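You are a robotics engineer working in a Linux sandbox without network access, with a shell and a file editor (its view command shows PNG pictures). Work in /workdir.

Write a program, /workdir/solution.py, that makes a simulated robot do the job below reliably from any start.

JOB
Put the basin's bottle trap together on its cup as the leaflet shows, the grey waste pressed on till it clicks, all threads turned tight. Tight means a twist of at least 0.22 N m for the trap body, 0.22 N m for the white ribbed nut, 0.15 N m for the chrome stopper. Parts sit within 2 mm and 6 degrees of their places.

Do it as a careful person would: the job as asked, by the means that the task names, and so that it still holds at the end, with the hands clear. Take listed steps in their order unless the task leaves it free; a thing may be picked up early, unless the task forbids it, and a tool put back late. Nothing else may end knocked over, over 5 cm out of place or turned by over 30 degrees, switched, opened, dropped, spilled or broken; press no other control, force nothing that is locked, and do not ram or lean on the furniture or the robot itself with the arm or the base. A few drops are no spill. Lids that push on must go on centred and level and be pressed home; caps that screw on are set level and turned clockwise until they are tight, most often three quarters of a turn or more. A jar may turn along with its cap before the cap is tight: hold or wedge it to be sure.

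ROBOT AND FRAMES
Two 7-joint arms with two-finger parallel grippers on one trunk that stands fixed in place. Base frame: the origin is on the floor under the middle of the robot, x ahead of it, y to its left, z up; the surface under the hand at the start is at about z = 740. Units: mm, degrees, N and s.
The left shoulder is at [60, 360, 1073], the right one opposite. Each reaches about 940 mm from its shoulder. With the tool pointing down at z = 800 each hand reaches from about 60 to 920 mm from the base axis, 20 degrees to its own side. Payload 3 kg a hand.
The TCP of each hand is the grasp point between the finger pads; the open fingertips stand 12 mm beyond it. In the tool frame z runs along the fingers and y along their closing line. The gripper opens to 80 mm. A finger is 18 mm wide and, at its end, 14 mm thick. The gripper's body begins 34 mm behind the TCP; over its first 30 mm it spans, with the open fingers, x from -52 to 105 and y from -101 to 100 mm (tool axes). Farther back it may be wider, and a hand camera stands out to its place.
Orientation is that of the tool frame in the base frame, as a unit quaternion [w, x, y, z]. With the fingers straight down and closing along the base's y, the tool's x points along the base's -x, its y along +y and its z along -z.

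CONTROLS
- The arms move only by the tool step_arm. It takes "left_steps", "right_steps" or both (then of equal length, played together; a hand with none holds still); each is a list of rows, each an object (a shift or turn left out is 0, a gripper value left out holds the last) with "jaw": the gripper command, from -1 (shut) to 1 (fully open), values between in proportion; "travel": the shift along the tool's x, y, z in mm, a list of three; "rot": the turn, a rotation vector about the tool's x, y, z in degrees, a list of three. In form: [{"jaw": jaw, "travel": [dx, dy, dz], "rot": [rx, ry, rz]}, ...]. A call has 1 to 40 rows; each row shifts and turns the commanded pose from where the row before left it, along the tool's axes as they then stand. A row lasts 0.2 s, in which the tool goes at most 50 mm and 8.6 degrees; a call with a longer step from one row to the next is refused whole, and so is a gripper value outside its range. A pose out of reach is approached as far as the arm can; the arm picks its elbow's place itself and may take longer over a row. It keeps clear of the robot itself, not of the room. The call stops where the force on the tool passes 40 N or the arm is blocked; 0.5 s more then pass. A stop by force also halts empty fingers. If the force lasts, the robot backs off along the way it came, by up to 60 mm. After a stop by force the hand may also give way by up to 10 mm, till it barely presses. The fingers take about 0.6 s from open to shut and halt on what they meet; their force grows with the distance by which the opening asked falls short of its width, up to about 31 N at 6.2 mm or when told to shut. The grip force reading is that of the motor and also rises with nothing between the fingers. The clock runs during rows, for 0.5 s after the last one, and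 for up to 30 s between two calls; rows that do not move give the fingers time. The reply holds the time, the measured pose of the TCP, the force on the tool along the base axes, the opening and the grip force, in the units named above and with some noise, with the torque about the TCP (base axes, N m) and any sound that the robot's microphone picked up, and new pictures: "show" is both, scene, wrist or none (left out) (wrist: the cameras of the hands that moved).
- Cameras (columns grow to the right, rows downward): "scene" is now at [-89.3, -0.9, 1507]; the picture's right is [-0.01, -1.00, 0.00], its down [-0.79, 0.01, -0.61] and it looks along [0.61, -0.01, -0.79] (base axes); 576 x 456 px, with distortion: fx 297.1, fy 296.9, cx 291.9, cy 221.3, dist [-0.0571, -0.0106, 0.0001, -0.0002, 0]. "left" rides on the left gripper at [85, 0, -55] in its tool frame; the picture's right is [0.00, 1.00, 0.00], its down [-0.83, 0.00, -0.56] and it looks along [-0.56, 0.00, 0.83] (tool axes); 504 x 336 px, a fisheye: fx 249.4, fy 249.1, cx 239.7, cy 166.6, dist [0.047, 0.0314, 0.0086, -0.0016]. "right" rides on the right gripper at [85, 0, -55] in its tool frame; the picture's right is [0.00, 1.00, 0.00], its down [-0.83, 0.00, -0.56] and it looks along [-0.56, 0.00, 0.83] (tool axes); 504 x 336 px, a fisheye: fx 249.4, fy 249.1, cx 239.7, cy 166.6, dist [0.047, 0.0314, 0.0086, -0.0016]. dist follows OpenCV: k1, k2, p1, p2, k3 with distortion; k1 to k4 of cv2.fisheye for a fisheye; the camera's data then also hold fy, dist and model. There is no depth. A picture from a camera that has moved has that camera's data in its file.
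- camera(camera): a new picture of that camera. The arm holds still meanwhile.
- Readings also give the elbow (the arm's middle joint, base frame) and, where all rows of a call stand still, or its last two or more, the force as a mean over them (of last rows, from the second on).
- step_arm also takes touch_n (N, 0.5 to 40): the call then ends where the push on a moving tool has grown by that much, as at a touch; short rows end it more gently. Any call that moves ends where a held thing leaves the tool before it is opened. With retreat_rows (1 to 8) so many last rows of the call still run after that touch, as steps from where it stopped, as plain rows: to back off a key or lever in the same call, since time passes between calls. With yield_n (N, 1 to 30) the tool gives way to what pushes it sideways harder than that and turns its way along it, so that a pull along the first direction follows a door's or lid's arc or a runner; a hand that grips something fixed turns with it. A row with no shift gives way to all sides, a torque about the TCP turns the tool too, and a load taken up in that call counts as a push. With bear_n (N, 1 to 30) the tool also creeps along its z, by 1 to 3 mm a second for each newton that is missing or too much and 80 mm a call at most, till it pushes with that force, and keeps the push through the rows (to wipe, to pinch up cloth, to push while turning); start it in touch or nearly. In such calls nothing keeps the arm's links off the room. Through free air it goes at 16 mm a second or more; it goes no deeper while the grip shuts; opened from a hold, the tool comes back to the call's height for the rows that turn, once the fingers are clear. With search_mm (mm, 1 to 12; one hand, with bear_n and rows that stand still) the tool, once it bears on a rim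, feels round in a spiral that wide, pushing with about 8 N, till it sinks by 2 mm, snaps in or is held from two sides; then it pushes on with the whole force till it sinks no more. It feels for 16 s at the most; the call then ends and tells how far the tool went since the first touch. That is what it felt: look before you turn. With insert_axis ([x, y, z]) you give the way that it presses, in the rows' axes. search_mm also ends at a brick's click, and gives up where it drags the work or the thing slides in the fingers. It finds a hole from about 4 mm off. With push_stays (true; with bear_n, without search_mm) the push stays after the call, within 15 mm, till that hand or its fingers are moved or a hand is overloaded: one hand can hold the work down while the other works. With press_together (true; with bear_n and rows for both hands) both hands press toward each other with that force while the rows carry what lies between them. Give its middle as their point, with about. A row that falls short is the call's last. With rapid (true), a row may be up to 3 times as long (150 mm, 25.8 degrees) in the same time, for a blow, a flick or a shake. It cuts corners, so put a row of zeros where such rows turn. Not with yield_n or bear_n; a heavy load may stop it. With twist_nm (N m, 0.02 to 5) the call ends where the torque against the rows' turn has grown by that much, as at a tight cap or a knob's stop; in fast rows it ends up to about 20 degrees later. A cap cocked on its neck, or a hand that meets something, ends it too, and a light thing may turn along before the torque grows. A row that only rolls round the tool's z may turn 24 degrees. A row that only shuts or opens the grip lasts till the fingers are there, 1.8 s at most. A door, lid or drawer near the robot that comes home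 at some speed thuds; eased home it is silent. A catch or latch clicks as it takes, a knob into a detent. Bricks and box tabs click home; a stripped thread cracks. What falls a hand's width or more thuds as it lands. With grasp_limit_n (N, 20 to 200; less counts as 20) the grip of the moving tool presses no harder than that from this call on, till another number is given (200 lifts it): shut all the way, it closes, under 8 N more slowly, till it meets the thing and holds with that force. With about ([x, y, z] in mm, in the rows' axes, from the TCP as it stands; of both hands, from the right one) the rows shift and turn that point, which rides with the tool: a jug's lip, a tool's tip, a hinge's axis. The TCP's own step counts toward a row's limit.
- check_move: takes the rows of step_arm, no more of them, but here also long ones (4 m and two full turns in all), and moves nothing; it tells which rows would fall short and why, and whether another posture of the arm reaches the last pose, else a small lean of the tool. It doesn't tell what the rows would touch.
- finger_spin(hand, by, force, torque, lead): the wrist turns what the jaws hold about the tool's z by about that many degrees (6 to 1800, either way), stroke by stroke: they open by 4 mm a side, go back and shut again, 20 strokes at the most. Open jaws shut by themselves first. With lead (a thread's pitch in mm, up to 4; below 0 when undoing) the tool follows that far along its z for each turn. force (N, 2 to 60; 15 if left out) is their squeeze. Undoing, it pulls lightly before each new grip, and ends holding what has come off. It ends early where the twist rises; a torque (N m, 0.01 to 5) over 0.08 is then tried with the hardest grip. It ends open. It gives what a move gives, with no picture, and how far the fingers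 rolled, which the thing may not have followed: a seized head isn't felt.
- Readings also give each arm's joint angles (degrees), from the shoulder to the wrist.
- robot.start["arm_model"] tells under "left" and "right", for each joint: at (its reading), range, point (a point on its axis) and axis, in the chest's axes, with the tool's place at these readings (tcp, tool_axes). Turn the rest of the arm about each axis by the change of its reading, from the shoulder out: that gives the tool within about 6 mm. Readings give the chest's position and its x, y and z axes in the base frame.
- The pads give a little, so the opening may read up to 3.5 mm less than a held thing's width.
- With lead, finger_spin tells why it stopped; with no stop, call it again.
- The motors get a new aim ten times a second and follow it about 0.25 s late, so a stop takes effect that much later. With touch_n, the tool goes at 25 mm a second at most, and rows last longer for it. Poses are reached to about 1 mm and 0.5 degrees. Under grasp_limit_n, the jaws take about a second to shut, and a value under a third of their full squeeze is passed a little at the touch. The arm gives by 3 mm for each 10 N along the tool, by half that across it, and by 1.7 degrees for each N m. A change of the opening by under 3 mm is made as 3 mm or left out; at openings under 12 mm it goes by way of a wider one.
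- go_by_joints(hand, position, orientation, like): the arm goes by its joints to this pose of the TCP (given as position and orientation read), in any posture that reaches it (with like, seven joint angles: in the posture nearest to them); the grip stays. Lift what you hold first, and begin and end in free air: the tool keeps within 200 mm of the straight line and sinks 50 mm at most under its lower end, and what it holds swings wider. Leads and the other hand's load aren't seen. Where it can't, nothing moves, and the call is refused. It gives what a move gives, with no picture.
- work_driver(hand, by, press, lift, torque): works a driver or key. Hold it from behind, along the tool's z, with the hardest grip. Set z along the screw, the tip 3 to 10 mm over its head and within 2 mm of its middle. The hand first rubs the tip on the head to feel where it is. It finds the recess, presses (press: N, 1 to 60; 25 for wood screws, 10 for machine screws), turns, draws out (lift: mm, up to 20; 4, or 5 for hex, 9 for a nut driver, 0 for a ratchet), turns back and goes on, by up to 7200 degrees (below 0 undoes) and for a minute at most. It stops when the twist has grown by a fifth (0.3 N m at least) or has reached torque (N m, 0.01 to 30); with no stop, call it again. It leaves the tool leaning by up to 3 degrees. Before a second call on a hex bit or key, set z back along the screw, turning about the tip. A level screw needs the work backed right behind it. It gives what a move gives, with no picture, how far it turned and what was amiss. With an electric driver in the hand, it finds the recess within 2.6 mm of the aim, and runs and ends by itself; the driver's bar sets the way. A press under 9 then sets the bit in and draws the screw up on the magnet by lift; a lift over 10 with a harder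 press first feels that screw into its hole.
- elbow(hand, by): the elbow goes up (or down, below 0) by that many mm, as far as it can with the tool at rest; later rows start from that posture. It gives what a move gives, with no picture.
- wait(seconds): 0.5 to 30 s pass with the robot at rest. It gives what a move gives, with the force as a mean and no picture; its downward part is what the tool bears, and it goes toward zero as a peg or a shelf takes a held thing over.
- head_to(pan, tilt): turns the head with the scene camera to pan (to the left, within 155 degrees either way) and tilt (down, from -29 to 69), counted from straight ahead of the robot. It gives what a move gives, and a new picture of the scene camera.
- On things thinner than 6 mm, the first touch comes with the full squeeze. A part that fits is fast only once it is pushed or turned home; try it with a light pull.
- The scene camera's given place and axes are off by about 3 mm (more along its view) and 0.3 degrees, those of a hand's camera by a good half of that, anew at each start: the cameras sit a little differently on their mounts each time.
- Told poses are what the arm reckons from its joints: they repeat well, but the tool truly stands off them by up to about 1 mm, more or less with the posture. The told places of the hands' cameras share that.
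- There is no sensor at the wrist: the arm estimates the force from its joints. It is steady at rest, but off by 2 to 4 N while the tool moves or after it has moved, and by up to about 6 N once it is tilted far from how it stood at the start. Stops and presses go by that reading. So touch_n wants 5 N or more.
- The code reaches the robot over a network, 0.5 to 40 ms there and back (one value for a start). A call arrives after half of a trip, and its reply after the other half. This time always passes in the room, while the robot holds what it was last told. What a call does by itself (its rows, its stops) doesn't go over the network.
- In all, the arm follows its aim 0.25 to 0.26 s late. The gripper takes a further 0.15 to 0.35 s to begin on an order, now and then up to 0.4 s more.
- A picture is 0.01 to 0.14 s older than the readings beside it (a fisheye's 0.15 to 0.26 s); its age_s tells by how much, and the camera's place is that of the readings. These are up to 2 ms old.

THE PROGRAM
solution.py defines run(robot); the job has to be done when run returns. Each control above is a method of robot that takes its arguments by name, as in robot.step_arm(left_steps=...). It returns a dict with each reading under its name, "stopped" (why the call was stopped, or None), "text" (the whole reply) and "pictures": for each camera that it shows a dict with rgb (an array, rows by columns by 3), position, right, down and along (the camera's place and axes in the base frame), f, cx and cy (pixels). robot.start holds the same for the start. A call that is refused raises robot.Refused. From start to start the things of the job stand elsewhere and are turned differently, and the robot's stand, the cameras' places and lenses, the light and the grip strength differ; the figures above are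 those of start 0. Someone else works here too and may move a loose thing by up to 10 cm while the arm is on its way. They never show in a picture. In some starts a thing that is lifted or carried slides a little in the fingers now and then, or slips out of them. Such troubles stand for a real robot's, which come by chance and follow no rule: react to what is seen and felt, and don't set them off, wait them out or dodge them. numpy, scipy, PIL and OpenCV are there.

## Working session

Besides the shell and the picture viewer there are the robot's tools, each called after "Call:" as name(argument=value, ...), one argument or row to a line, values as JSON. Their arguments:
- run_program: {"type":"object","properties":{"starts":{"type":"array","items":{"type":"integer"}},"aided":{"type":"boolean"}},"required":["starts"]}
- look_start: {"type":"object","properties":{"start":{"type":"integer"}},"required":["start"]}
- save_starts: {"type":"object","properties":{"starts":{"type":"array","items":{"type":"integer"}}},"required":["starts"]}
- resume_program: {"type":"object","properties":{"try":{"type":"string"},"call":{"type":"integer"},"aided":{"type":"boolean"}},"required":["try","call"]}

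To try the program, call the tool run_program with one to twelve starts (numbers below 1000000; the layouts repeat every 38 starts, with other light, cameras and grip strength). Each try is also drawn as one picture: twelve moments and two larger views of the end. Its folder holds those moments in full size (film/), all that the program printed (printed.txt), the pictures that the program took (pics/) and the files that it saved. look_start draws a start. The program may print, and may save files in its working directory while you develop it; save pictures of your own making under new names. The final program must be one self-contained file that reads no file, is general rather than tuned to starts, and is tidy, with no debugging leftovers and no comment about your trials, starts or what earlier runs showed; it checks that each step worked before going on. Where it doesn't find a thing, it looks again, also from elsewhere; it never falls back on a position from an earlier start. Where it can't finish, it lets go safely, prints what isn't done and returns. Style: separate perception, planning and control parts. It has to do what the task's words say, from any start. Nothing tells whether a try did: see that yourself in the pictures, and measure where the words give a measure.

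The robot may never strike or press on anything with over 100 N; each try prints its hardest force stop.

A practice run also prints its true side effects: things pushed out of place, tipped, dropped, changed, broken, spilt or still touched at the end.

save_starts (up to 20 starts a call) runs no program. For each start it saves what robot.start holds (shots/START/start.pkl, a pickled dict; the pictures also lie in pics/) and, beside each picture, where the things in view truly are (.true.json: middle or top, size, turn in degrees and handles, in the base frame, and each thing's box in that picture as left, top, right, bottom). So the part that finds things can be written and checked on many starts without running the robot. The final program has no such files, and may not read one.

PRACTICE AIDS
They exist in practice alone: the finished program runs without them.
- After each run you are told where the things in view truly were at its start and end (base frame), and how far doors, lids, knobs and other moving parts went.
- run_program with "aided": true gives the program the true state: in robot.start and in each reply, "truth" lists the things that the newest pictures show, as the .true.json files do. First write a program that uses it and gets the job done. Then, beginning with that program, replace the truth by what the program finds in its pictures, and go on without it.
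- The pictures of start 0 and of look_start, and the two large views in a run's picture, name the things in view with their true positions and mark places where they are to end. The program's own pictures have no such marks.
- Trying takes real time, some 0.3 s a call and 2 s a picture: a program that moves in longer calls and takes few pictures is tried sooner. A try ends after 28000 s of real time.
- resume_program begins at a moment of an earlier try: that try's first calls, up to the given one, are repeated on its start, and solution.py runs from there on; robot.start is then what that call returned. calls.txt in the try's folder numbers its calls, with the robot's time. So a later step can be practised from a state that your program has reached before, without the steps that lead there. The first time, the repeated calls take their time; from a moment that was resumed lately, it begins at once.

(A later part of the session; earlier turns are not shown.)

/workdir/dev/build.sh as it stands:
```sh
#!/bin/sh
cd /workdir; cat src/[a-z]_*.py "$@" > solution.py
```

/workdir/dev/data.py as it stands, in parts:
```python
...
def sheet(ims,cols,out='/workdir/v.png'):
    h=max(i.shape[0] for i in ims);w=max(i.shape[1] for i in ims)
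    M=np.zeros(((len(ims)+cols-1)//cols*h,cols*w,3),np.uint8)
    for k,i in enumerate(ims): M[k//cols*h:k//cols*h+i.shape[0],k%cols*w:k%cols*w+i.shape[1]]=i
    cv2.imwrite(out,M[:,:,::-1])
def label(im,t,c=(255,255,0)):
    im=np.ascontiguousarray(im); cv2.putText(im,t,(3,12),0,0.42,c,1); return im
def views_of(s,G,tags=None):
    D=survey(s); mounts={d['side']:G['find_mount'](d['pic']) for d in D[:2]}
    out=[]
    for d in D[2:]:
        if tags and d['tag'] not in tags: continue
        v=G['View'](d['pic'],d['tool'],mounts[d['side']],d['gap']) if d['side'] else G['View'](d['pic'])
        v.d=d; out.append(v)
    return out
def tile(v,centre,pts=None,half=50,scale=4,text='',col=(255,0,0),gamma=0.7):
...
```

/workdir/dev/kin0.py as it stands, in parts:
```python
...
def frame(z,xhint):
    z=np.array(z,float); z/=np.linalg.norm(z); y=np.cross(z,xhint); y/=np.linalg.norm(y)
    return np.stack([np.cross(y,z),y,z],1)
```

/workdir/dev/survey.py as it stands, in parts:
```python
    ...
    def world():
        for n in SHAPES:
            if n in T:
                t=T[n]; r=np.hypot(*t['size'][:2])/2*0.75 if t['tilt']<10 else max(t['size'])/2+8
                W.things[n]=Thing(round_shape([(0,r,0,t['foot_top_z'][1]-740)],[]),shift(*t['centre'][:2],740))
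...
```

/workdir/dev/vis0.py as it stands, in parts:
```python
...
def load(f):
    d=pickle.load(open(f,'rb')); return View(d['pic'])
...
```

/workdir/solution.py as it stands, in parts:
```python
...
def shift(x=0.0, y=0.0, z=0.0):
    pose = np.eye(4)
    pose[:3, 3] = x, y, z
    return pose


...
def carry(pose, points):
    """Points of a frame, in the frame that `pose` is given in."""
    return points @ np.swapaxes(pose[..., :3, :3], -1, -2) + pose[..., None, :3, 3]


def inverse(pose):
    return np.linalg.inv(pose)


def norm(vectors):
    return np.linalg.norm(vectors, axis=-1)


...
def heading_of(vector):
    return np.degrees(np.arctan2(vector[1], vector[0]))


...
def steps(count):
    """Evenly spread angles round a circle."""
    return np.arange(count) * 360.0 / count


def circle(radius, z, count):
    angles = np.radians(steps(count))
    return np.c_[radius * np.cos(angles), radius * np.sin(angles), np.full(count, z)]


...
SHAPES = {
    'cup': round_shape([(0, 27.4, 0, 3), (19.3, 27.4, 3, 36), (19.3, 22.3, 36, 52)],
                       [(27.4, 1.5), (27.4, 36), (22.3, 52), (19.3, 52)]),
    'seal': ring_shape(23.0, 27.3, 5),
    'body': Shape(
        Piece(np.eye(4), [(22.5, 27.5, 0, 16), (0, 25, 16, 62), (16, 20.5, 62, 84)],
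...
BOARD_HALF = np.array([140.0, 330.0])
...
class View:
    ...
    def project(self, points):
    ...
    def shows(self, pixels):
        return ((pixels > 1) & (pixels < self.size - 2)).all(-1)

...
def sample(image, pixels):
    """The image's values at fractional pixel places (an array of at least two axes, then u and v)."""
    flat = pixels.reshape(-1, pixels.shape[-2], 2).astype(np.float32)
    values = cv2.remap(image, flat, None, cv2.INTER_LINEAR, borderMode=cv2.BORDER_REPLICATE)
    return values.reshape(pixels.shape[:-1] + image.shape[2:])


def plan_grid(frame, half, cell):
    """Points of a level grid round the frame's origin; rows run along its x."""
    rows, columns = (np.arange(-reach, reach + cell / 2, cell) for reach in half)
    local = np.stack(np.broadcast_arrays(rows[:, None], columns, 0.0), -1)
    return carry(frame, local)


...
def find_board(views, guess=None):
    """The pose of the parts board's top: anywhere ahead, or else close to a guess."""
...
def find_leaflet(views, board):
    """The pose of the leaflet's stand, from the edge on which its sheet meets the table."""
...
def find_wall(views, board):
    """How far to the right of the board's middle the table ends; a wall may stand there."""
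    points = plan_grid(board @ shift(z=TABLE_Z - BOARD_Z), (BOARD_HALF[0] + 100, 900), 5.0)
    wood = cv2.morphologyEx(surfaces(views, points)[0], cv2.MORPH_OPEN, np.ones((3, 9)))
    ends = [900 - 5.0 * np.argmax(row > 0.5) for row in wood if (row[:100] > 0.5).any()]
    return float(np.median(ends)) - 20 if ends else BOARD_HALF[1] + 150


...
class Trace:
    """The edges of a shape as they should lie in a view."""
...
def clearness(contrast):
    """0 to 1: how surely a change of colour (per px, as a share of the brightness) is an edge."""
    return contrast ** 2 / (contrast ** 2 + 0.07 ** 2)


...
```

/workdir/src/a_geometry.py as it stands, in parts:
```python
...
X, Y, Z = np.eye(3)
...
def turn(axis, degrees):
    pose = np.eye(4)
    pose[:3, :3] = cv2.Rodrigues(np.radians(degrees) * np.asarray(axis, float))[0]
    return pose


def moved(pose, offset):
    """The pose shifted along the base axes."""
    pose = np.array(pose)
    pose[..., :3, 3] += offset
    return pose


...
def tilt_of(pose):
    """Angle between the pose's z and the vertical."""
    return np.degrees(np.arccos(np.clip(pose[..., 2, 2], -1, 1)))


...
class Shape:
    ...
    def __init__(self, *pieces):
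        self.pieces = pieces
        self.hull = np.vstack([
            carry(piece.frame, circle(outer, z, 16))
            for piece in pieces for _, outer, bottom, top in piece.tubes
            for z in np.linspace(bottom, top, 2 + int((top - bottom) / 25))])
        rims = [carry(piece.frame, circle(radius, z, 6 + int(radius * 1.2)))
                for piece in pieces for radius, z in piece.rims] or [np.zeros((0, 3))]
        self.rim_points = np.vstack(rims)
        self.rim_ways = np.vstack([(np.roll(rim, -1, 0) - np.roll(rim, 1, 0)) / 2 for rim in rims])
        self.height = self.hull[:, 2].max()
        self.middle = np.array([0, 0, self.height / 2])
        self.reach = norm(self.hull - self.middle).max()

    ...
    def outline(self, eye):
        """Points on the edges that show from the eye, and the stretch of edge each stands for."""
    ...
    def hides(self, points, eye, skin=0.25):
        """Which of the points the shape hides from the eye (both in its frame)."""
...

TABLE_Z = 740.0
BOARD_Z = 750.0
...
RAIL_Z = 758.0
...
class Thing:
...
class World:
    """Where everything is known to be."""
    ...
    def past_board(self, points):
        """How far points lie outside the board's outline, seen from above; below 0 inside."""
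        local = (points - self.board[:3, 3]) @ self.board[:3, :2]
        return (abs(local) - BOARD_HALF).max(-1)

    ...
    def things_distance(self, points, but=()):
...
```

View /workdir/v.png

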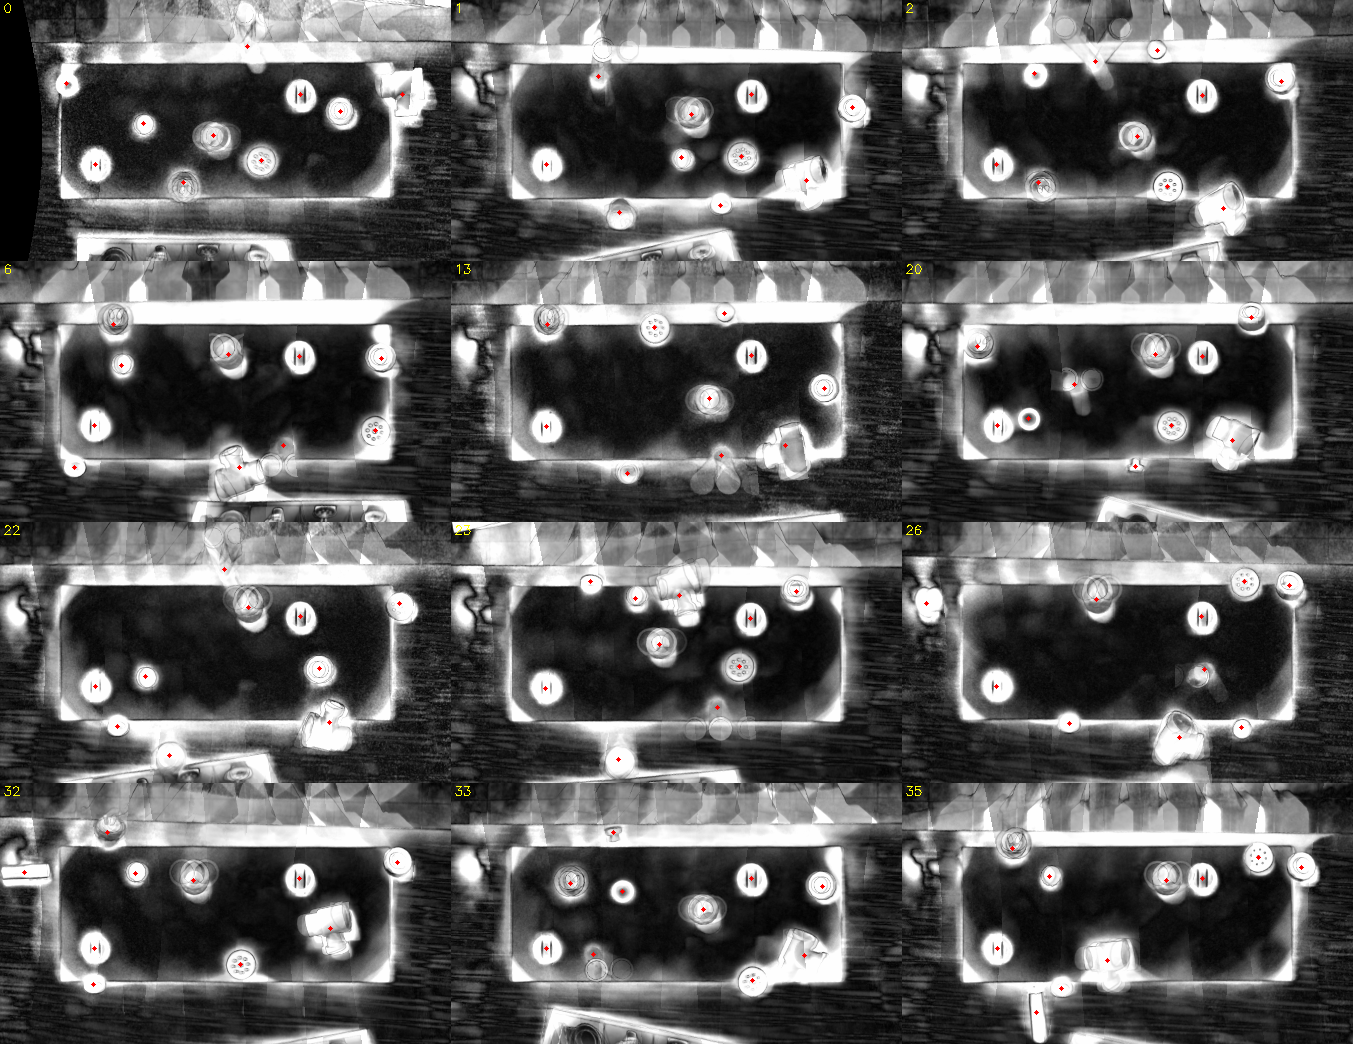

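```bash
cd /workdir && cat > /tmp/cand.py <<'E'
import sys,time,pickle; sys.path.insert(0,'dev')
exec(open('solution.py').read())
from data import *
def edges(view,K=8):
    gx,gy=(cv2.Sobel(view.smooth,-1,*o,ksize=3)/8 for o in((1,0),(0,1)))
    xx,xy,yy=(gx*gx).sum(-1),(gx*gy).sum(-1),(gy*gy).sum(-1)
    ang=np.arctan2(2*xy,xx-yy)
    c=clearness(np.sqrt(np.hypot(xx-yy,2*xy))/(view.smooth.mean(-1)+25))
    return np.array([c*np.exp(4*(np.cos(ang-a)-1)) for a in np.radians(steps(K))],np.float32)
ims=[]
for s in map(int,sys.argv[1:]):
    V=views_of(s,globals(),['scene','over']); sc=V[:1]; V=V[1:]
    b=find_board(sc); b=find_board(V,b)
    P=plan_grid(b@shift(z=8),(260,450),2.0); tot=0;w=0
    for v in V:
        px=v.project(P); sight=v.eye-P; k=v.shows(px)*(sight[...,2]/norm(sight))**4*(px[...,1]<225)
        E=np.sort([cv2.GaussianBlur(e,(0,0),11) for e in edges(v)],0)[:4].mean(0)
        tot=tot+k*sample(E,px); w=w+k
    m=np.clip(np.sqrt(tot/(w+1e-6)*25),0,1)
    im=np.repeat((255*m).astype(np.uint8)[...,None],3,2).copy()
    for n,t in V[-1].d['truth'].items():
        if n in SHAPES:
            l=carry(inverse(b),np.array([t['centre']],float))[0]; cv2.circle(im,(int((l[1]+450)/2),int((l[0]+260)/2)),2,(255,0,0),-1)
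    ims.append(label(im,str(s)))
sheet(ims,3)
E
python3 /tmp/cand.py 0 1 2 6 13 20 22 23 26 32 33 35
```

```text
(no output)
```

View /workdir/v.png

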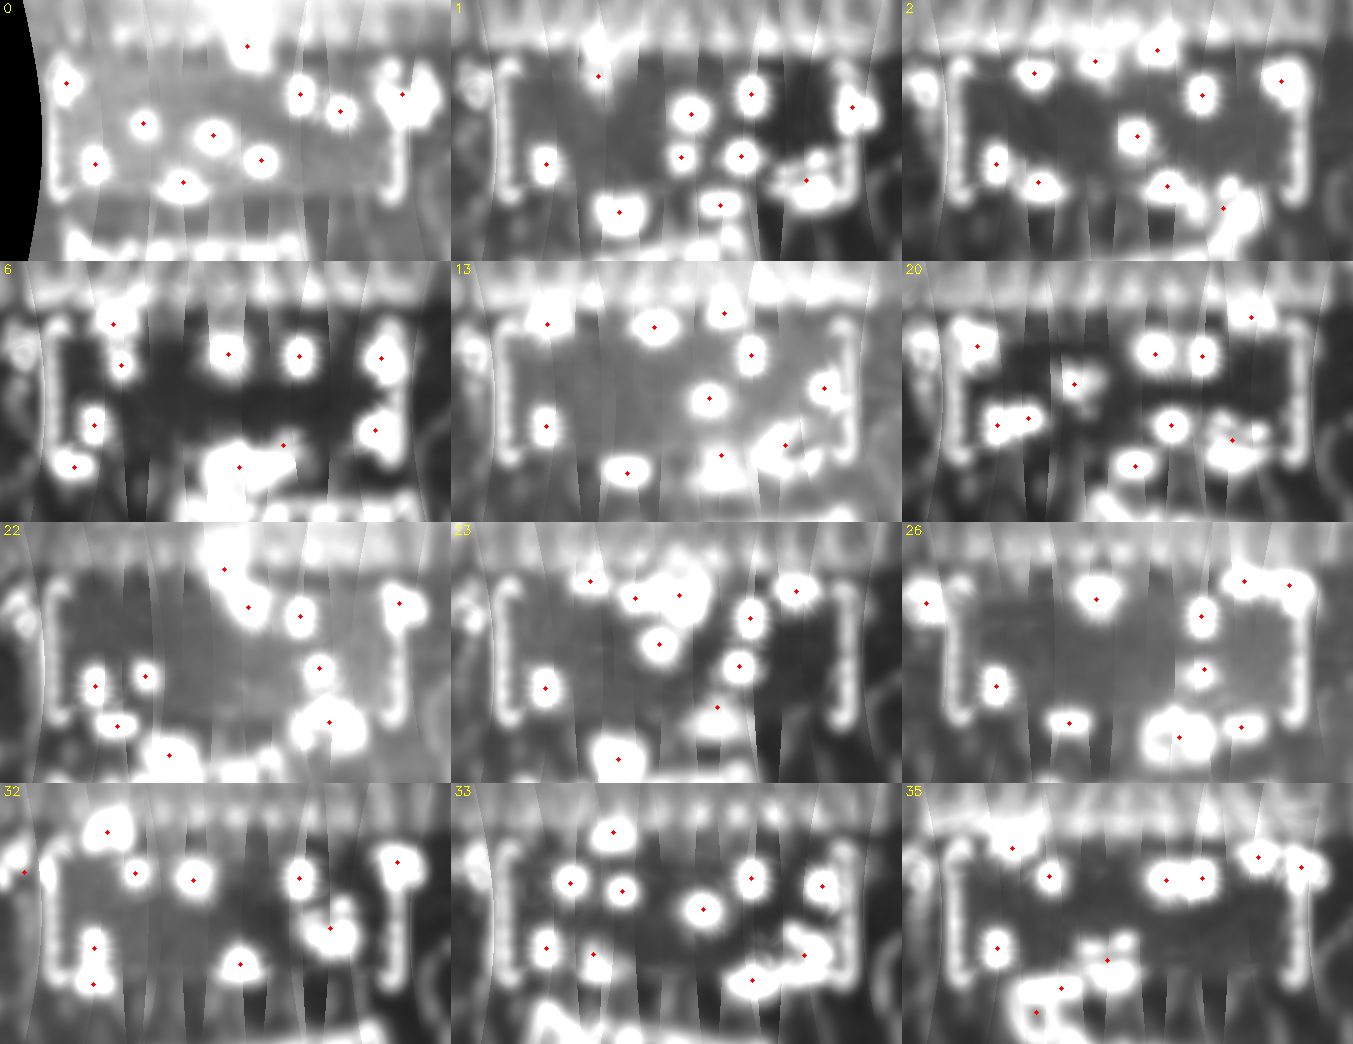

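```bash
cd /workdir && cat > /tmp/col.py <<'E'
import sys,time,pickle; sys.path.insert(0,'dev')
exec(open('solution.py').read())
from data import *
np.set_printoptions(precision=2,suppress=True,linewidth=200)
C={}; boards={}
for s in range(38):
    V=views_of(s,globals()); ov=[v for v in V if v.d['tag']=='over']
    b=find_board(ov,find_board(V[:1])); boards[s]=b
    t=V[-1].d['truth']['board']; 
    if s<40: print(s,(b[:2,3]-t['centre'][:2]).round(1),round((heading_of(b[:3,0])-t['yaw']+45)%90-45,1),end=' | ')
    G=plan_grid(b,BOARD_HALF-10,15).reshape(1,-1,3)
    for v in V[1:]:
        px=v.project(G); k=v.shows(px)&(px[...,1]<230)
        if k.sum()<10: print('few board',s,v.d['tag']); continue
        ref=np.median(sample(v.tone,px)[k],0)
        for n,t in v.d['truth'].items():
            if n not in SHAPES or n not in v.d['seen']: continue
            c=np.array(t['centre'],float); d=v.eye-c
            if d[2]/norm(d)<0.75 or v.project(c)[1]>200 or not v.shows(v.project(c)): continue
            if n=='body': P=c+circle(10,0,8)
            elif t['tilt']>1: continue
            else: P=np.vstack([circle((i+o)/2,(lo+hi)/2 if hi-lo<10 else hi-3,10) for i,o,lo,hi in SHAPES[n].pieces[0].tubes])+[*c[:2],t['foot_top_z'][0]]
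            x=sample(v.tone,v.project(P)[None])[0]-ref
            C.setdefault(n,[]).append(np.c_[x.mean(1),x[:,0]-x[:,2],x[:,1]-(x[:,0]+x[:,2])/2])
        for n,G2 in (('board',G),('wood',plan_grid(b@shift(0,380,-10),(120,20),15).reshape(1,-1,3))):
            px=v.project(G2); k=v.shows(px)&(px[...,1]<200); x=sample(v.tone,px)[k]-ref
            if k.sum()>5: C.setdefault(n,[]).append(np.c_[x.mean(1),x[:,0]-x[:,2],x[:,1]-(x[:,0]+x[:,2])/2])
print()
pickle.dump(boards,open('/tmp/boards.pkl','wb'))
for n,a in C.items():
    m=np.array([np.median(x,0) for x in a]); p=np.vstack(a)
    print(f'{n:9}',len(a),'bright',np.percentile(p[:,0],[5,25,50,75,95]),'warm',np.percentile(p[:,1],[5,25,50,75,95]),'green',np.percentile(p[:,2],[5,50,95]),'per-view bright',np.percentile(m[:,0],[2,50,98]))
E
time python3 /tmp/col.py
```

```text
0 [ 1.4 -0.9] -0.5 | 1 [ 0.6 -0.6] -0.5 | 2 [ 0.5 -0.3] -0.2 | 3 [-0.6 -0.9] 0.2 | 4 [-0.4 -0.2] 0.5 | 5 [-0.6 -0.8] 0.5 | 6 [0.4 1.5] 0.5 | 7 [-0.3  0.7] 0.0 | 8 [-1.2  0. ] 0.5 | 9 [-0.1  1.6] 0.0 | 10 [-3.1 -0.6] -0.2 | 11 [-0.8  3.3] 0.5 | 12 [-0.6 -1.1] -0.5 | 13 [ 1.  -0.4] 0.2 | 14 [0.1 0.2] 0.5 | 15 [0.5 0.3] -0.2 | 16 [ 1.3 -0.1] 0.0 | 17 [-1.4 -0.7] -0.2 | 18 [-1.  1.] -0.2 | 19 [-2.2 -1.9] 0.0 | 20 [-0.1 -1.8] 0.0 | 21 [0.2 0.8] 0.5 | 22 [ 1.1 -0.2] 0.0 | 23 [-2.   1.4] 0.5 | 24 [-0.9 -0.9] -0.2 | 25 [-0.8  1.7] 0.0 | 26 [1.5 0.1] 0.0 | 27 [-1.1  0.6] 0.2 | 28 [-0.6 -2.5] 0.0 | 29 [-0.2  1. ] -0.2 | 30 [-0.8 -0.2] 0.5 | 31 [-0.9  0.6] 0.2 | 32 [-1.2  0.9] 0.2 | 33 [-0.3 -1.3] 0.2 | 34 [0. 0.] 0.0 | 35 [-0.7  0.1] 0.0 | 36 [-1.3 -1.5] -0.5 | 37 [-0.8  0.2] -0.5 | 
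body      168 bright [0.32 0.49 0.62 0.72 0.81] warm [0.07 0.1  0.12 0.14 0.17] green [0.01 0.02 0.03] per-view bright [0.37 0.64 0.8 ]
board     1056 bright [-0.54 -0.13 -0.01  0.07  0.34] warm [-0.04 -0.01 -0.    0.02  0.13] green [-0.01  0.    0.02] per-view bright [-0.17 -0.    0.05]
wood      276 bright [-0.24 -0.06  0.07  0.19  0.5 ] warm [0.14 0.56 0.61 0.66 0.7 ] green [0.01 0.03 0.05] per-view bright [-0.2   0.07  0.49]
seal      151 bright [-0.65 -0.34 -0.19 -0.1  -0.01] warm [0.84 0.95 1.03 1.15 1.27] green [-0.42 -0.37 -0.31] per-view bright [-0.53 -0.2  -0.04]
nut       76 bright [0.39 0.59 0.8  0.86 0.99] warm [0.   0.07 0.1  0.12 0.15] green [0.01 0.02 0.03] per-view bright [0.5  0.81 1.07]
strainer  136 bright [-0.68  0.04  0.35  0.52  0.9 ] warm [-0.04  0.09  0.12  0.15  0.19] green [-0.    0.01  0.03] per-view bright [0.13 0.36 0.92]
cup       153 bright [-0.86  0.02  0.35  0.61  0.82] warm [0.06 0.1  0.13 0.15 0.19] green [0.01 0.02 0.04] per-view bright [0.05 0.35 0.7 ]
pipe      100 bright [-1.93 -0.31  0.22  0.47  0.74] warm [0.03 0.09 0.12 0.16 0.36] green [-0.    0.01  0.04] per-view bright [-0.37  0.24  0.72]
waste     99 bright [-0.81 -0.15  0.13  0.38  0.74] warm [0.   0.04 0.05 0.09 0.15] green [-0.01  0.01  0.02] per-view bright [-0.15  0.12  0.49]
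washer    90 bright [-0.94 -0.51 -0.25 -0.07  0.17] warm [-1.08 -0.95 -0.89 -0.8  -0.67] green [-0.05 -0.01  0.03] per-view bright [-0.86 -0.28  0.14]
gasket    159 bright [-1.09 -0.87 -0.76 -0.67 -0.42] warm [0.03 0.07 0.09 0.11 0.15] green [-0.03 -0.01  0.02] per-view bright [-1.11 -0.77 -0.42]
stopper   163 bright [0.28 0.49 0.67 0.83 1.08] warm [-0.05  0.08  0.11  0.13  0.16] green [0.   0.01 0.03] per-view bright [0.23 0.65 1.06]
real	0m58.122s
user	0m58.149s
sys	0m0.304s
```

```bash
cd /workdir && python3 - <<'E'
p='src/a_geometry.py'; s=open(p).read()
s=s.replace('''        self.height = self.hull[:, 2].max()
''','''        self.core = np.vstack([
            carry(piece.frame, circle((inner + outer) / 2, (bottom + top) / 2, 10))
            for piece in pieces for inner, outer, bottom, top in piece.tubes])
        self.height = self.hull[:, 2].max()
''')
s=s.replace('''TABLE_Z = 740.0''','''# The tilts at which each part can rest on a level surface.
REST_TILTS = {'cup': (0, 90), 'seal': (0,), 'body': (0, 93), 'pipe': (0, 90), 'washer': (0,), 'nut': (0, 90, 180),
              'waste': (0, 73, 138), 'gasket': (0,), 'strainer': (0, 31, 180), 'stopper': (0, 59, 180)}

TABLE_Z = 740.0''')
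open(p,'w').write(s)
E
cat > src/b_search.py <<'E'


DIRECTIONS = 8
# Brightness, warmth and greenness beside the board's (as logarithms): the middle and the spread.
COLOURS = {'pale': ((0.55, 0.12, 0.02), (0.45, 0.08, 0.08)), 'grey': ((0.1, 0.05, 0.01), (0.5, 0.06, 0.08)),
           'red': ((-0.2, 1.05, -0.37), (0.6, 0.4, 0.15)), 'blue': ((-0.3, -0.9, 0), (0.6, 0.4, 0.15)),
           'black': ((-0.8, 0.09, 0), (0.3, 0.15, 0.08))}
PART_COLOURS = {'waste': 'grey', 'seal': 'red', 'washer': 'blue', 'gasket': 'black'}


def edge_maps(image):
    """For each direction: how clear an edge that runs that way is at each pixel."""
    across, down = (cv2.Sobel(image, -1, *order, scale=1 / 8) for order in ((1, 0), (0, 1)))
    add = np.ones((1, 3), np.float32)
    first, second = cv2.transform(down * down - across * across, add), cv2.transform(-2 * across * down, add)
    size = np.hypot(first, second) + 1e-6
    clear = clearness(np.sqrt(size) / (cv2.transform(image, add / 3) + 25))
    return np.array([clear * np.maximum((first * np.cos(angle) + second * np.sin(angle)) / size, 0) ** 2
                     for angle in np.radians(steps(DIRECTIONS)).astype(np.float32)])


def direction_of(ways):
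    """The edge map that goes with each way (to the right and down in the picture)."""
    return np.round(np.arctan2(ways[:, 1], ways[:, 0]) / np.pi * DIRECTIONS).astype(int) % DIRECTIONS


def colour_map(view, board, name):
    """How like the part's colour each pixel is."""
    pixels = view.project(plan_grid(board, BOARD_HALF - 10, 12))
    shown = view.shows(pixels) & (pixels[..., 1] < 0.7 * view.size[1])
    if shown.sum() < 12:
        return np.full(view.tone.shape[:2], 0.5, np.float32)
    tone = view.tone - np.median(sample(view.tone, pixels)[shown], 0)
    middle, spread = np.array(COLOURS[PART_COLOURS.get(name, 'pale')], np.float32)
    mix = np.array([[1 / 3, 1 / 3, 1 / 3], [1, 0, -1], [-0.5, 1, -0.5]], np.float32)
    return np.exp(-(((cv2.transform(tone, mix) - middle) / spread) ** 2).sum(-1) / 2)


def view_worth(view, points):
    """How well a view shows each point: from above, from near, and clear of the fingers."""
    pixels, sight = view.project(points), view.eye - points
    clear = view.shows(pixels) & (pixels[..., 1] < 0.7 * view.size[1])
    return clear * (sight[..., 2] / norm(sight)) ** 4 * (250 / norm(sight)) ** 2


def rest_poses(name):
    """The ways in which a part may lie, with its middle over the origin and its lowest point at 0."""
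    shape, poses = SHAPES[name], []
    for tilt in REST_TILTS[name]:
        lying = tilt % 180 > 0
        rolls = (-90, 90) if name == 'body' and lying else (0,)
        headings = steps(int(shape.reach * 0.6) if lying or name == 'body' else 1)
        poses += [turn(Z, heading) @ turn(Y, tilt) @ turn(Z, roll) @ shift(*-shape.middle)
                  for heading in headings for roll in rolls]
    return [moved(pose, -carry(pose, shape.hull)[:, 2].min() * Z) for pose in poses]


def rough_places(views, world, names, frame, half, count=6):
    """For each part a few likely poses in an area, from its plan matched to the views' edges."""
    cell, rise, border = 2.0, 5.0, 32
    grid = plan_grid(moved(frame, (TABLE_Z - frame[2, 3]) * Z), np.add(half, border * cell), cell)
    worths = np.array([view_worth(view, grid + 25 * Z) for view in views], np.float32)
    worths /= np.maximum(worths.sum(0), 0.02)
    pixels = [[view.project(grid + level * Z) for view in views] for level in np.arange(0, 110, rise)]
    layers = [sum(worth * edge_maps(sample(view.smooth, at)) for view, worth, at in zip(views, worths, layer))
              for layer in pixels]
    inner = grid[border:-border, border:-border]
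    rows, columns = inner.shape[:2]
    past = world.past_board(inner)
    places = {}
    for name in names:
        shape, poses = SHAPES[name], rest_poses(name)
        colours = [colour_map(view, world.board, name) for view in views]
        free = world.things_distance(inner + 15 * Z, but=names) > 8
        best, choice = np.zeros((rows, columns), np.float32), np.zeros((rows, columns), int)
        floors = (0, 2, 4) if shape.height < 7 else (0, 2)
        hues = {}
        for number, (pose, floor) in enumerate(itertools.product(poses, floors)):
            def lookup(maps, points):
                for (x, y, z), key in zip(points, maps):
                    row, column = round(x / cell) + border, round(y / cell) + border
                    yield key(round(z / rise) + floor)[row:row + rows, column:column + columns]
            points, ways = shape.outline(carry(inverse(pose), 300 * Z[None])[0])
            points, ways = carry(pose, points), ways @ pose[:3, :3].T
            lengths = norm(ways[:, :2])
            score = np.zeros((rows, columns), np.float32)
            for (x, y, z), direction, length in zip(points, direction_of(ways[:, 1::-1]), lengths / lengths.sum()):
                row, column = round(x / cell) + border, round(y / cell) + border
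                cv2.scaleAdd(layers[round(z / rise) + floor][direction, row:row + rows, column:column + columns],
                             length, score, score)
            hue = np.zeros((rows, columns), np.float32)
            for x, y, z in carry(pose, shape.core):
                level, row, column = round(z / rise) + floor, round(x / cell) + border, round(y / cell) + border
                if level not in hues:
                    hues[level] = sum(worth * sample(colour, at) for colour, worth, at in zip(colours, worths, pixels[level]))
                hue += hues[level][row:row + rows, column:column + columns]
            score *= (0.25 + hue / len(shape.core)) * free * (past < 30 if floor else past > -15)
            choice[score > best] = number
            best = np.maximum(best, score)
        places[name] = []
        for _ in range(count):
            row, column = np.unravel_index(best.argmax(), best.shape)
            pose, floor = poses[choice[row, column] // len(floors)], floors[choice[row, column] % len(floors)]
            spot = moved(frame, inner[row, column] + floor * rise * Z - frame[:3, 3])
            places[name].append((best[row, column], spot @ pose))
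            best[norm(inner - inner[row, column]) < 30] = 0
    return places
E
dev/build.sh; cat > /tmp/a.py <<'E'
import sys,time,pickle; sys.path.insert(0,'dev')
exec(open('solution.py').read())
from data import *
cv2.setNumThreads(1)
boards=pickle.load(open('/tmp/boards.pkl','rb'))
for s in map(int,sys.argv[1:]):
    V=views_of(s,globals(),['scene','over']); W=World(); W.board=boards[s]; W.leaflet=find_leaflet(V[:1],W.board); W.wall=find_wall(V[:1],W.board); V=V[1:]
    t0=time.time(); P=rough_places(V,W,list(SHAPES),W.board@shift(30),(230,450)); out=f'{s} {time.time()-t0:.0f}s'
    T=V[-1].d['truth']
    for n in P:
        d=[norm(Thing(SHAPES[n],p).middle[:2]-T[n]['centre'][:2]) for _,p in P[n]]; k=int(np.argmin(d)); oth=max(x[0] for i,x in enumerate(P[n]) if i!=k)
        out+=f' | {n} #{k} {d[k]:.0f} {P[n][k][0]/oth:.2f}'+('' if abs(tilt_of(P[n][k][1])-T[n]['tilt'])<15 else f" t{tilt_of(P[n][k][1]):.0f}/{T[n]['tilt']}")
    print(out,flush=True)
E
python3 /tmp/a.py 0 1 20 22 & python3 /tmp/a.py 32 33 35 26; wait
```

```text
0 6s | cup #0 1 1.34 | seal #0 1 5.14 | body #0 14 1.90 | pipe #3 267 0.75 | washer #0 2 5.46 | nut #0 2 1.51 | waste #0 2 2.05 | gasket #0 1 1.63 | strainer #0 1 1.52 | stopper #0 2 2.19
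32 6s | cup #0 2 1.62 | seal #0 1 5.61 | body #0 15 2.13 | pipe #0 2 1.35 | washer #0 2 3.06 t0/29 | nut #0 2 1.30 t0/15 | waste #0 6 1.33 t0/17 | gasket #0 1 1.97 | strainer #0 1 1.92 | stopper #0 2 1.97
1 6s | cup #0 1 1.17 | seal #0 1 5.37 | body #0 15 2.18 | pipe #1 440 0.86 t90/0 | washer #0 2 3.42 t0/20 | nut #0 2 2.18 | waste #0 3 1.47 t0/15 | gasket #0 1 1.92 | strainer #0 1 1.95 | stopper #0 2 2.37
33 6s | cup #0 4 1.37 | seal #0 1 5.15 | body #0 15 1.90 | pipe #5 341 0.69 t90/0 | washer #0 2 4.65 | nut #0 2 1.59 | waste #0 2 1.96 | gasket #0 2 1.54 | strainer #0 1 2.07 | stopper #3 1 0.85 t0/56
20 6s | cup #0 4 1.33 | seal #0 2 6.70 | body #4 16 0.36 | pipe #4 306 0.70 t90/0 | washer #0 2 5.91 | nut #1 2 0.93 t0/20 | waste #0 2 2.09 | gasket #0 2 1.38 | strainer #0 3 1.60 | stopper #4 4 0.88
35 6s | cup #0 2 1.02 | seal #0 1 5.19 | body #0 15 1.73 | pipe #0 1 1.23 | washer #0 3 3.30 t0/21 | nut #0 1 1.99 | waste #0 2 1.81 | gasket #0 1 1.96 | strainer #2 1 0.84 | stopper #0 2 1.90
22 6s | cup #0 2 1.25 | seal #0 2 6.12 | body #0 13 1.51 | pipe #0 264 1.20 | washer #0 1 3.58 t0/20 | nut #0 2 1.99 | waste #0 1 1.57 | gasket #0 2 1.94 | strainer #0 0 1.71 | stopper #0 1 2.20
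26 6s | cup #0 3 1.55 | seal #0 1 6.57 | body #0 14 1.50 | pipe #5 114 0.67 t90/0 | washer #0 4 3.02 t0/25 | nut #0 4 1.64 t0/17 | waste #0 2 1.62 | gasket #0 1 2.23 | strainer #0 1 1.41 | stopper #0 1 2.73
```

```bash
cd /workdir && cat > /tmp/a.py <<'E'
import sys; sys.path.insert(0,'dev')
exec(open('solution.py').read())
from data import *
ims=[]
for s,n in ((0,'pipe'),(1,'pipe'),(33,'pipe'),(20,'pipe'),(26,'pipe'),(20,'body'),(20,'stopper'),(35,'strainer')):
    V=views_of(s,globals(),['over']); c=np.array(V[-1].d['truth'][n]['centre'],float)
    w=[float(view_worth(v,c)) for v in V]
    for k in np.argsort(w)[::-1][:4]: ims.append(tile(V[k],c,half=75,scale=1.3,text=f'{s} {n} {w[k]:.2f}'))
sheet(ims,8)
E
python3 /tmp/a.py
```

```text
(no output)
```

View /workdir/v.png

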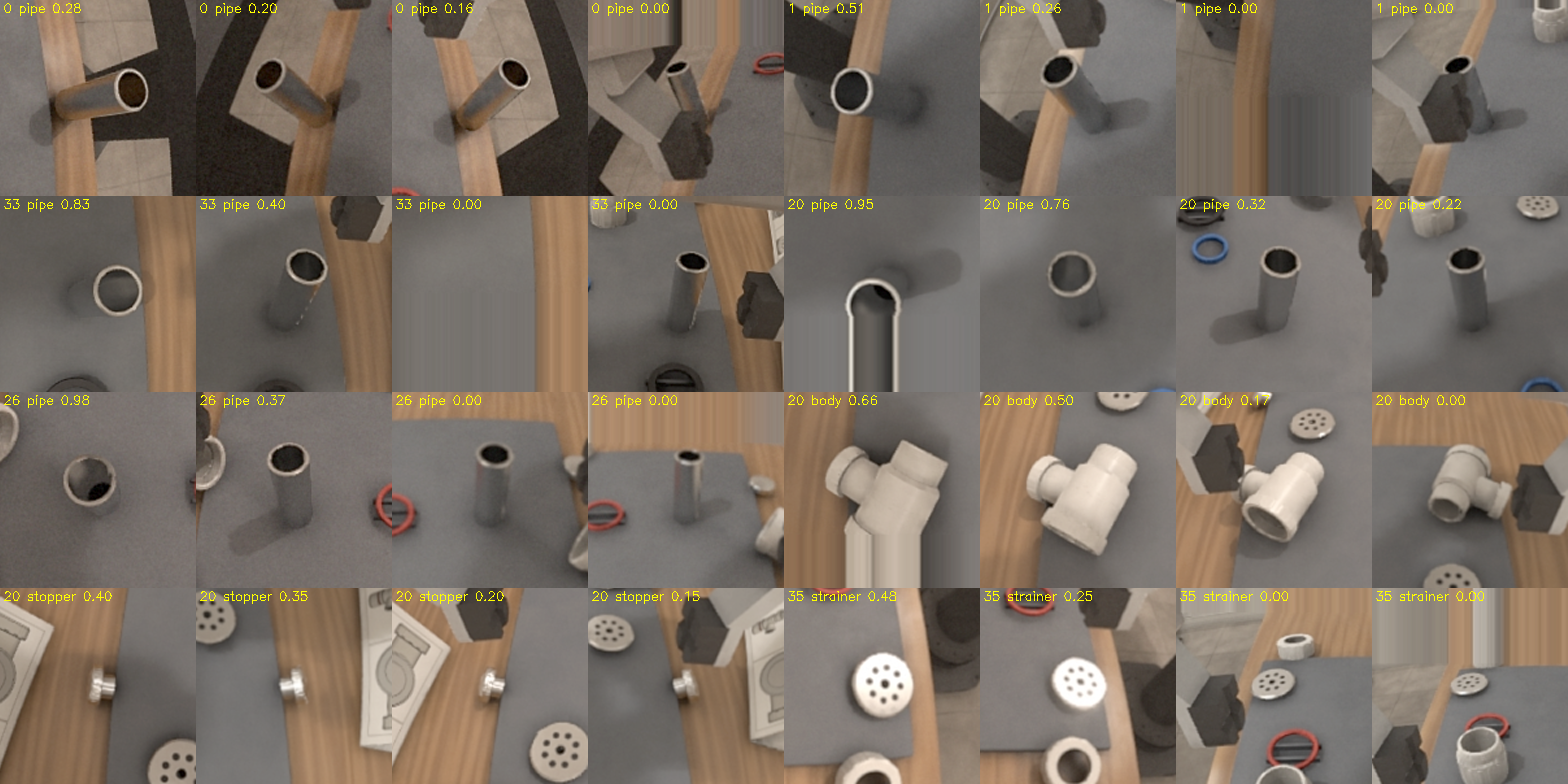

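```bash
cd /workdir && python3 - <<'E'
p='src/a_geometry.py'; s=open(p).read()
s=s.replace('''        self.core = np.vstack([
            carry(piece.frame, circle((inner + outer) / 2, (bottom + top) / 2, 10))
            for piece in pieces for inner, outer, bottom, top in piece.tubes])
''','''        self.skin = np.vstack([
            carry(piece.frame, circle(radius, z, 12))
            for piece in pieces for inner, outer, bottom, top in piece.tubes
            for radius, z in [((inner + outer) / 2, bottom), ((inner + outer) / 2, top)]
            + [(outer, z) for z in np.arange(bottom + 6, top - 4, 16)]])
''')
open(p,'w').write(s)
E
cat > src/b_search.py <<'E'


DIRECTIONS = 8
# Brightness, warmth and greenness beside the board's (as logarithms): the lowest and highest usual values.
COLOURS = {'pale': ((0.45, 0.08, 0), (2, 0.2, 0.04)), 'grey': ((-0.2, 0.03, 0), (0.5, 0.08, 0.02)),
           'red': ((-0.6, 0.75, -0.6), (0.2, 1.5, -0.28)), 'blue': ((-0.9, -1.3, -0.08), (0.2, -0.6, 0.05)),
           'black': ((-2, 0, -0.03), (-0.65, 0.15, 0.03))}
PART_COLOURS = {'waste': 'grey', 'seal': 'red', 'washer': 'blue', 'gasket': 'black'}


def edge_maps(image):
    """For each direction: how clear an edge that runs that way is at each pixel."""
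    across, down = (cv2.Sobel(image, -1, *order, scale=1 / 8) for order in ((1, 0), (0, 1)))
    add = np.ones((1, 3), np.float32)
    first, second = cv2.transform(down * down - across * across, add), cv2.transform(-2 * across * down, add)
    size = np.hypot(first, second) + 1e-6
    clear = clearness(np.sqrt(size) / (cv2.transform(image, add / 3) + 25))
    return np.array([clear * np.maximum((first * np.cos(angle) + second * np.sin(angle)) / size, 0) ** 2
                     for angle in np.radians(steps(DIRECTIONS)).astype(np.float32)])


def direction_of(ways):
    """The edge map that goes with each way (to the right and down in the picture)."""
    return np.round(np.arctan2(ways[:, 1], ways[:, 0]) / np.pi * DIRECTIONS).astype(int) % DIRECTIONS


def colour_maps(view, board):
    """How like each of the parts' colours each pixel is."""
    pixels = view.project(plan_grid(board, BOARD_HALF - 10, 12))
    shown = view.shows(pixels) & (pixels[..., 1] < 0.7 * view.size[1])
    if shown.sum() < 12:
        return np.full((len(COLOURS),) + view.tone.shape[:2], 0.5, np.float32)
    mix = np.array([[1 / 3, 1 / 3, 1 / 3], [1, 0, -1], [-0.5, 1, -0.5]], np.float32)
    colour = cv2.transform(view.tone - np.median(sample(view.tone, pixels)[shown], 0), mix)
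    return np.array([np.exp(-(((colour - np.clip(colour, *usual)) / [0.35, 0.12, 0.12]) ** 2).sum(-1))
                     for usual in COLOURS.values()], np.float32)


def colour_of(name):
    return list(COLOURS).index(PART_COLOURS.get(name, 'pale'))


def view_worth(view, points, pixels):
    """How well a view shows each point: from above, from near, and clear of the fingers."""
    sight = view.eye - points
    clear = view.shows(pixels) & (pixels[..., 1] < 0.7 * view.size[1])
    return (clear * 250 ** 2 * sight[..., 2] ** 4 / (sight ** 2).sum(-1) ** 3).astype(np.float32)


def rest_poses(name):
    """The ways in which a part may lie, with its middle over the origin and its lowest point at 0."""
    shape, poses = SHAPES[name], []
    for tilt in REST_TILTS[name]:
        lying = tilt % 180 > 0
        rolls = (-90, 90) if name == 'body' and lying else (0,)
        headings = steps(int(shape.reach * 0.6) if lying or name == 'body' else 1)
        poses += [turn(Z, heading) @ turn(Y, tilt) @ turn(Z, roll) @ shift(*-shape.middle)
                  for heading in headings for roll in rolls]
    return [moved(pose, -carry(pose, shape.hull)[:, 2].min() * Z) for pose in poses]


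class Survey:
    """The edges and colours that some views agree on, in a stack of plans over an area of the table."""

    CELL = np.array([2.0, 2.0, 5.0])
    BORDER = 32

    def __init__(self, views, world, frame, half):
        self.world, self.frame = world, moved(frame, (TABLE_Z - frame[2, 3]) * Z)
        grid = plan_grid(self.frame, np.add(half, self.BORDER * self.CELL[0]), self.CELL[0])
        self.spots = grid[self.BORDER:-self.BORDER, self.BORDER:-self.BORDER]
        colours = [colour_maps(view, world.board) for view in views]
        self.plans = []
        for level in np.arange(0, 110, self.CELL[2]):
            points, cues, worths = grid + level * Z, 0, 0
            for view, maps in zip(views, colours):
                pixels = view.project(points)
                worth = view_worth(view, points, pixels)
                cues += worth * np.array([*edge_maps(sample(view.smooth, pixels)), *(sample(m, pixels) for m in maps)])
                worths += worth
            self.plans.append(cues / np.maximum(worths, 0.02))

    def gather(self, points, cues, weights):
        """For each spot: the weighted mean of the cues at these offsets from it."""
        rows, columns = self.spots.shape[:2]
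        total = np.zeros((rows, columns), np.float32)
        cells = np.round(points / self.CELL).astype(int) + [self.BORDER, self.BORDER, 0]
        for (row, column, level), cue, weight in zip(cells, cues, weights / weights.sum()):
            cv2.scaleAdd(self.plans[level][cue, row:row + rows, column:column + columns], weight, total, total)
        return total

    def match(self, name, pose):
        """For each spot: how well the part, seen from above in this pose, fits there."""
        shape, eye = SHAPES[name], carry(inverse(pose), 300 * Z[None])[0]
        points, ways = shape.outline(eye)
        ways = ways @ pose[:3, :3].T
        skin = shape.skin[~shape.hides(shape.skin, eye)]
        edges = self.gather(carry(pose, points), direction_of(ways[:, 1::-1]), norm(ways[:, :2]))
        colour = self.gather(carry(pose, skin), [DIRECTIONS + colour_of(name)] * len(skin), np.ones(len(skin)))
        return edges * (0.25 + colour)

    def likely_poses(self, name, free, count=6):
        past = self.world.past_board(self.spots)
        floors = {TABLE_Z: past > -15, BOARD_Z: past < 30}
        if name in ('seal', 'gasket'):
            floors[RAIL_Z] = past < 0
        best, choice, poses = np.zeros(past.shape), np.zeros(past.shape, int), []
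        for rest, (floor, allowed) in itertools.product(rest_poses(name), floors.items()):
            poses.append(moved(rest, (floor - TABLE_Z) * Z))
            score = self.match(name, poses[-1]) * (allowed & free)
            choice[score > best] = len(poses) - 1
            best = np.maximum(best, score)
        found = []
        for _ in range(count):
            cell = np.unravel_index(best.argmax(), best.shape)
            found.append((best[cell], moved(self.frame, self.spots[cell] - self.frame[:3, 3]) @ poses[choice[cell]]))
            best[norm(self.spots - self.spots[cell]) < 30] = 0
        return found
E
dev/build.sh; cat > /tmp/a.py <<'E'
import sys,time,pickle; sys.path.insert(0,'dev')
exec(open('solution.py').read())
from data import *
cv2.setNumThreads(1)
boards=pickle.load(open('/tmp/boards.pkl','rb'))
for s in map(int,sys.argv[1:]):
    V=views_of(s,globals(),['scene','over']); W=World(); W.board=boards[s]; W.leaflet=find_leaflet(V[:1],W.board); W.wall=find_wall(V[:1],W.board); V=V[1:]
    t0=time.time(); S=Survey(V,W,W.board@shift(30),(230,450)); free=W.things_distance(S.spots+15*Z)>8; P={n:S.likely_poses(n,free) for n in SHAPES}; out=f'{s} {time.time()-t0:.0f}s'
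    pickle.dump(P,open(f'/tmp/rough{s}.pkl','wb'))
    T=V[-1].d['truth']
    for n in P:
        d=[norm(Thing(SHAPES[n],p).middle[:2]-T[n]['centre'][:2]) for _,p in P[n]]; k=int(np.argmin(d)); oth=max(x[0] for i,x in enumerate(P[n]) if i!=k)
        bad=abs(tilt_of(P[n][k][1])-T[n]['tilt'])>33
        if k or bad or d[k]>(20 if n=='body' else 7): out+=f' | {n} #{k} {d[k]:.0f} {P[n][k][0]/oth:.2f}'+('' if not bad else f" t{tilt_of(P[n][k][1]):.0f}/{T[n]['tilt']}")
    print(out,flush=True)
E
export OMP_NUM_THREADS=1 OPENBLAS_NUM_THREADS=1; python3 /tmp/a.py $(seq 0 18) > /tmp/o1 & python3 /tmp/a.py $(seq 19 37) > /tmp/o2; wait; cat /tmp/o1 /tmp/o2
```

```text
0 6s | pipe #1 0 0.77
1 7s
2 6s | body #1 14 0.87 | pipe #3 1 0.86
3 7s
4 6s | strainer #5 158 0.69
5 6s | body #4 19 0.65 | pipe #1 1 0.88
6 6s | cup #1 1 0.98
7 6s
8 6s
9 6s
10 6s | strainer #2 126 0.82
11 7s | waste #1 1 0.74
12 7s | pipe #1 0 0.95
13 7s | pipe #1 1 0.94
14 7s | body #2 9 0.76
15 6s
16 7s | body #1 16 0.90 | pipe #1 2 0.78 | waste #4 2 0.74 | strainer #0 0 1.37 t180/0
17 7s
18 7s
19 7s
20 7s | stopper #5 4 0.92
21 7s
22 6s
23 7s | body #1 18 0.98
24 5s | pipe #0 7 1.09
25 6s
26 6s | pipe #1 2 0.97
27 6s
28 7s
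29 7s
30 7s
31 7s
32 7s
33 7s | stopper #2 1 0.95 t0/56
34 7s
35 7s | pipe #1 1 0.75
36 6s | pipe #2 2 0.73
37 6s | waste #2 2 0.98
```

```bash
cd /workdir && cat > /tmp/b.py <<'E'
import sys,pickle; sys.path.insert(0,'dev')
exec(open('solution.py').read())
from data import *
ims=[]
for s,n in ((4,'strainer'),(10,'strainer'),(5,'body'),(14,'body'),(16,'waste'),(11,'waste')):
    V=views_of(s,globals(),['over']); c=np.array(V[-1].d['truth'][n]['centre'],float)
    w=[float(view_worth(v,c,v.project(c))) for v in V]
    for k in np.argsort(w)[::-1][:3]: ims.append(tile(V[k],c,half=60,scale=1.6,text=f'{s} {n} {w[k]:.2f}'))
    P=pickle.load(open(f'/tmp/rough{s}.pkl','rb'))[n]
    for sc,p in P[:5]:
        c=Thing(SHAPES[n],p).middle; v=max(V,key=lambda v:view_worth(v,c,v.project(c)))
        ims.append(tile(v,c,Trace(SHAPES[n],p,v).pixels,half=60,scale=1.6,text=f'{sc:.2f}'))
sheet(ims,8)
E
python3 /tmp/b.py
```

```text
(no output)
```

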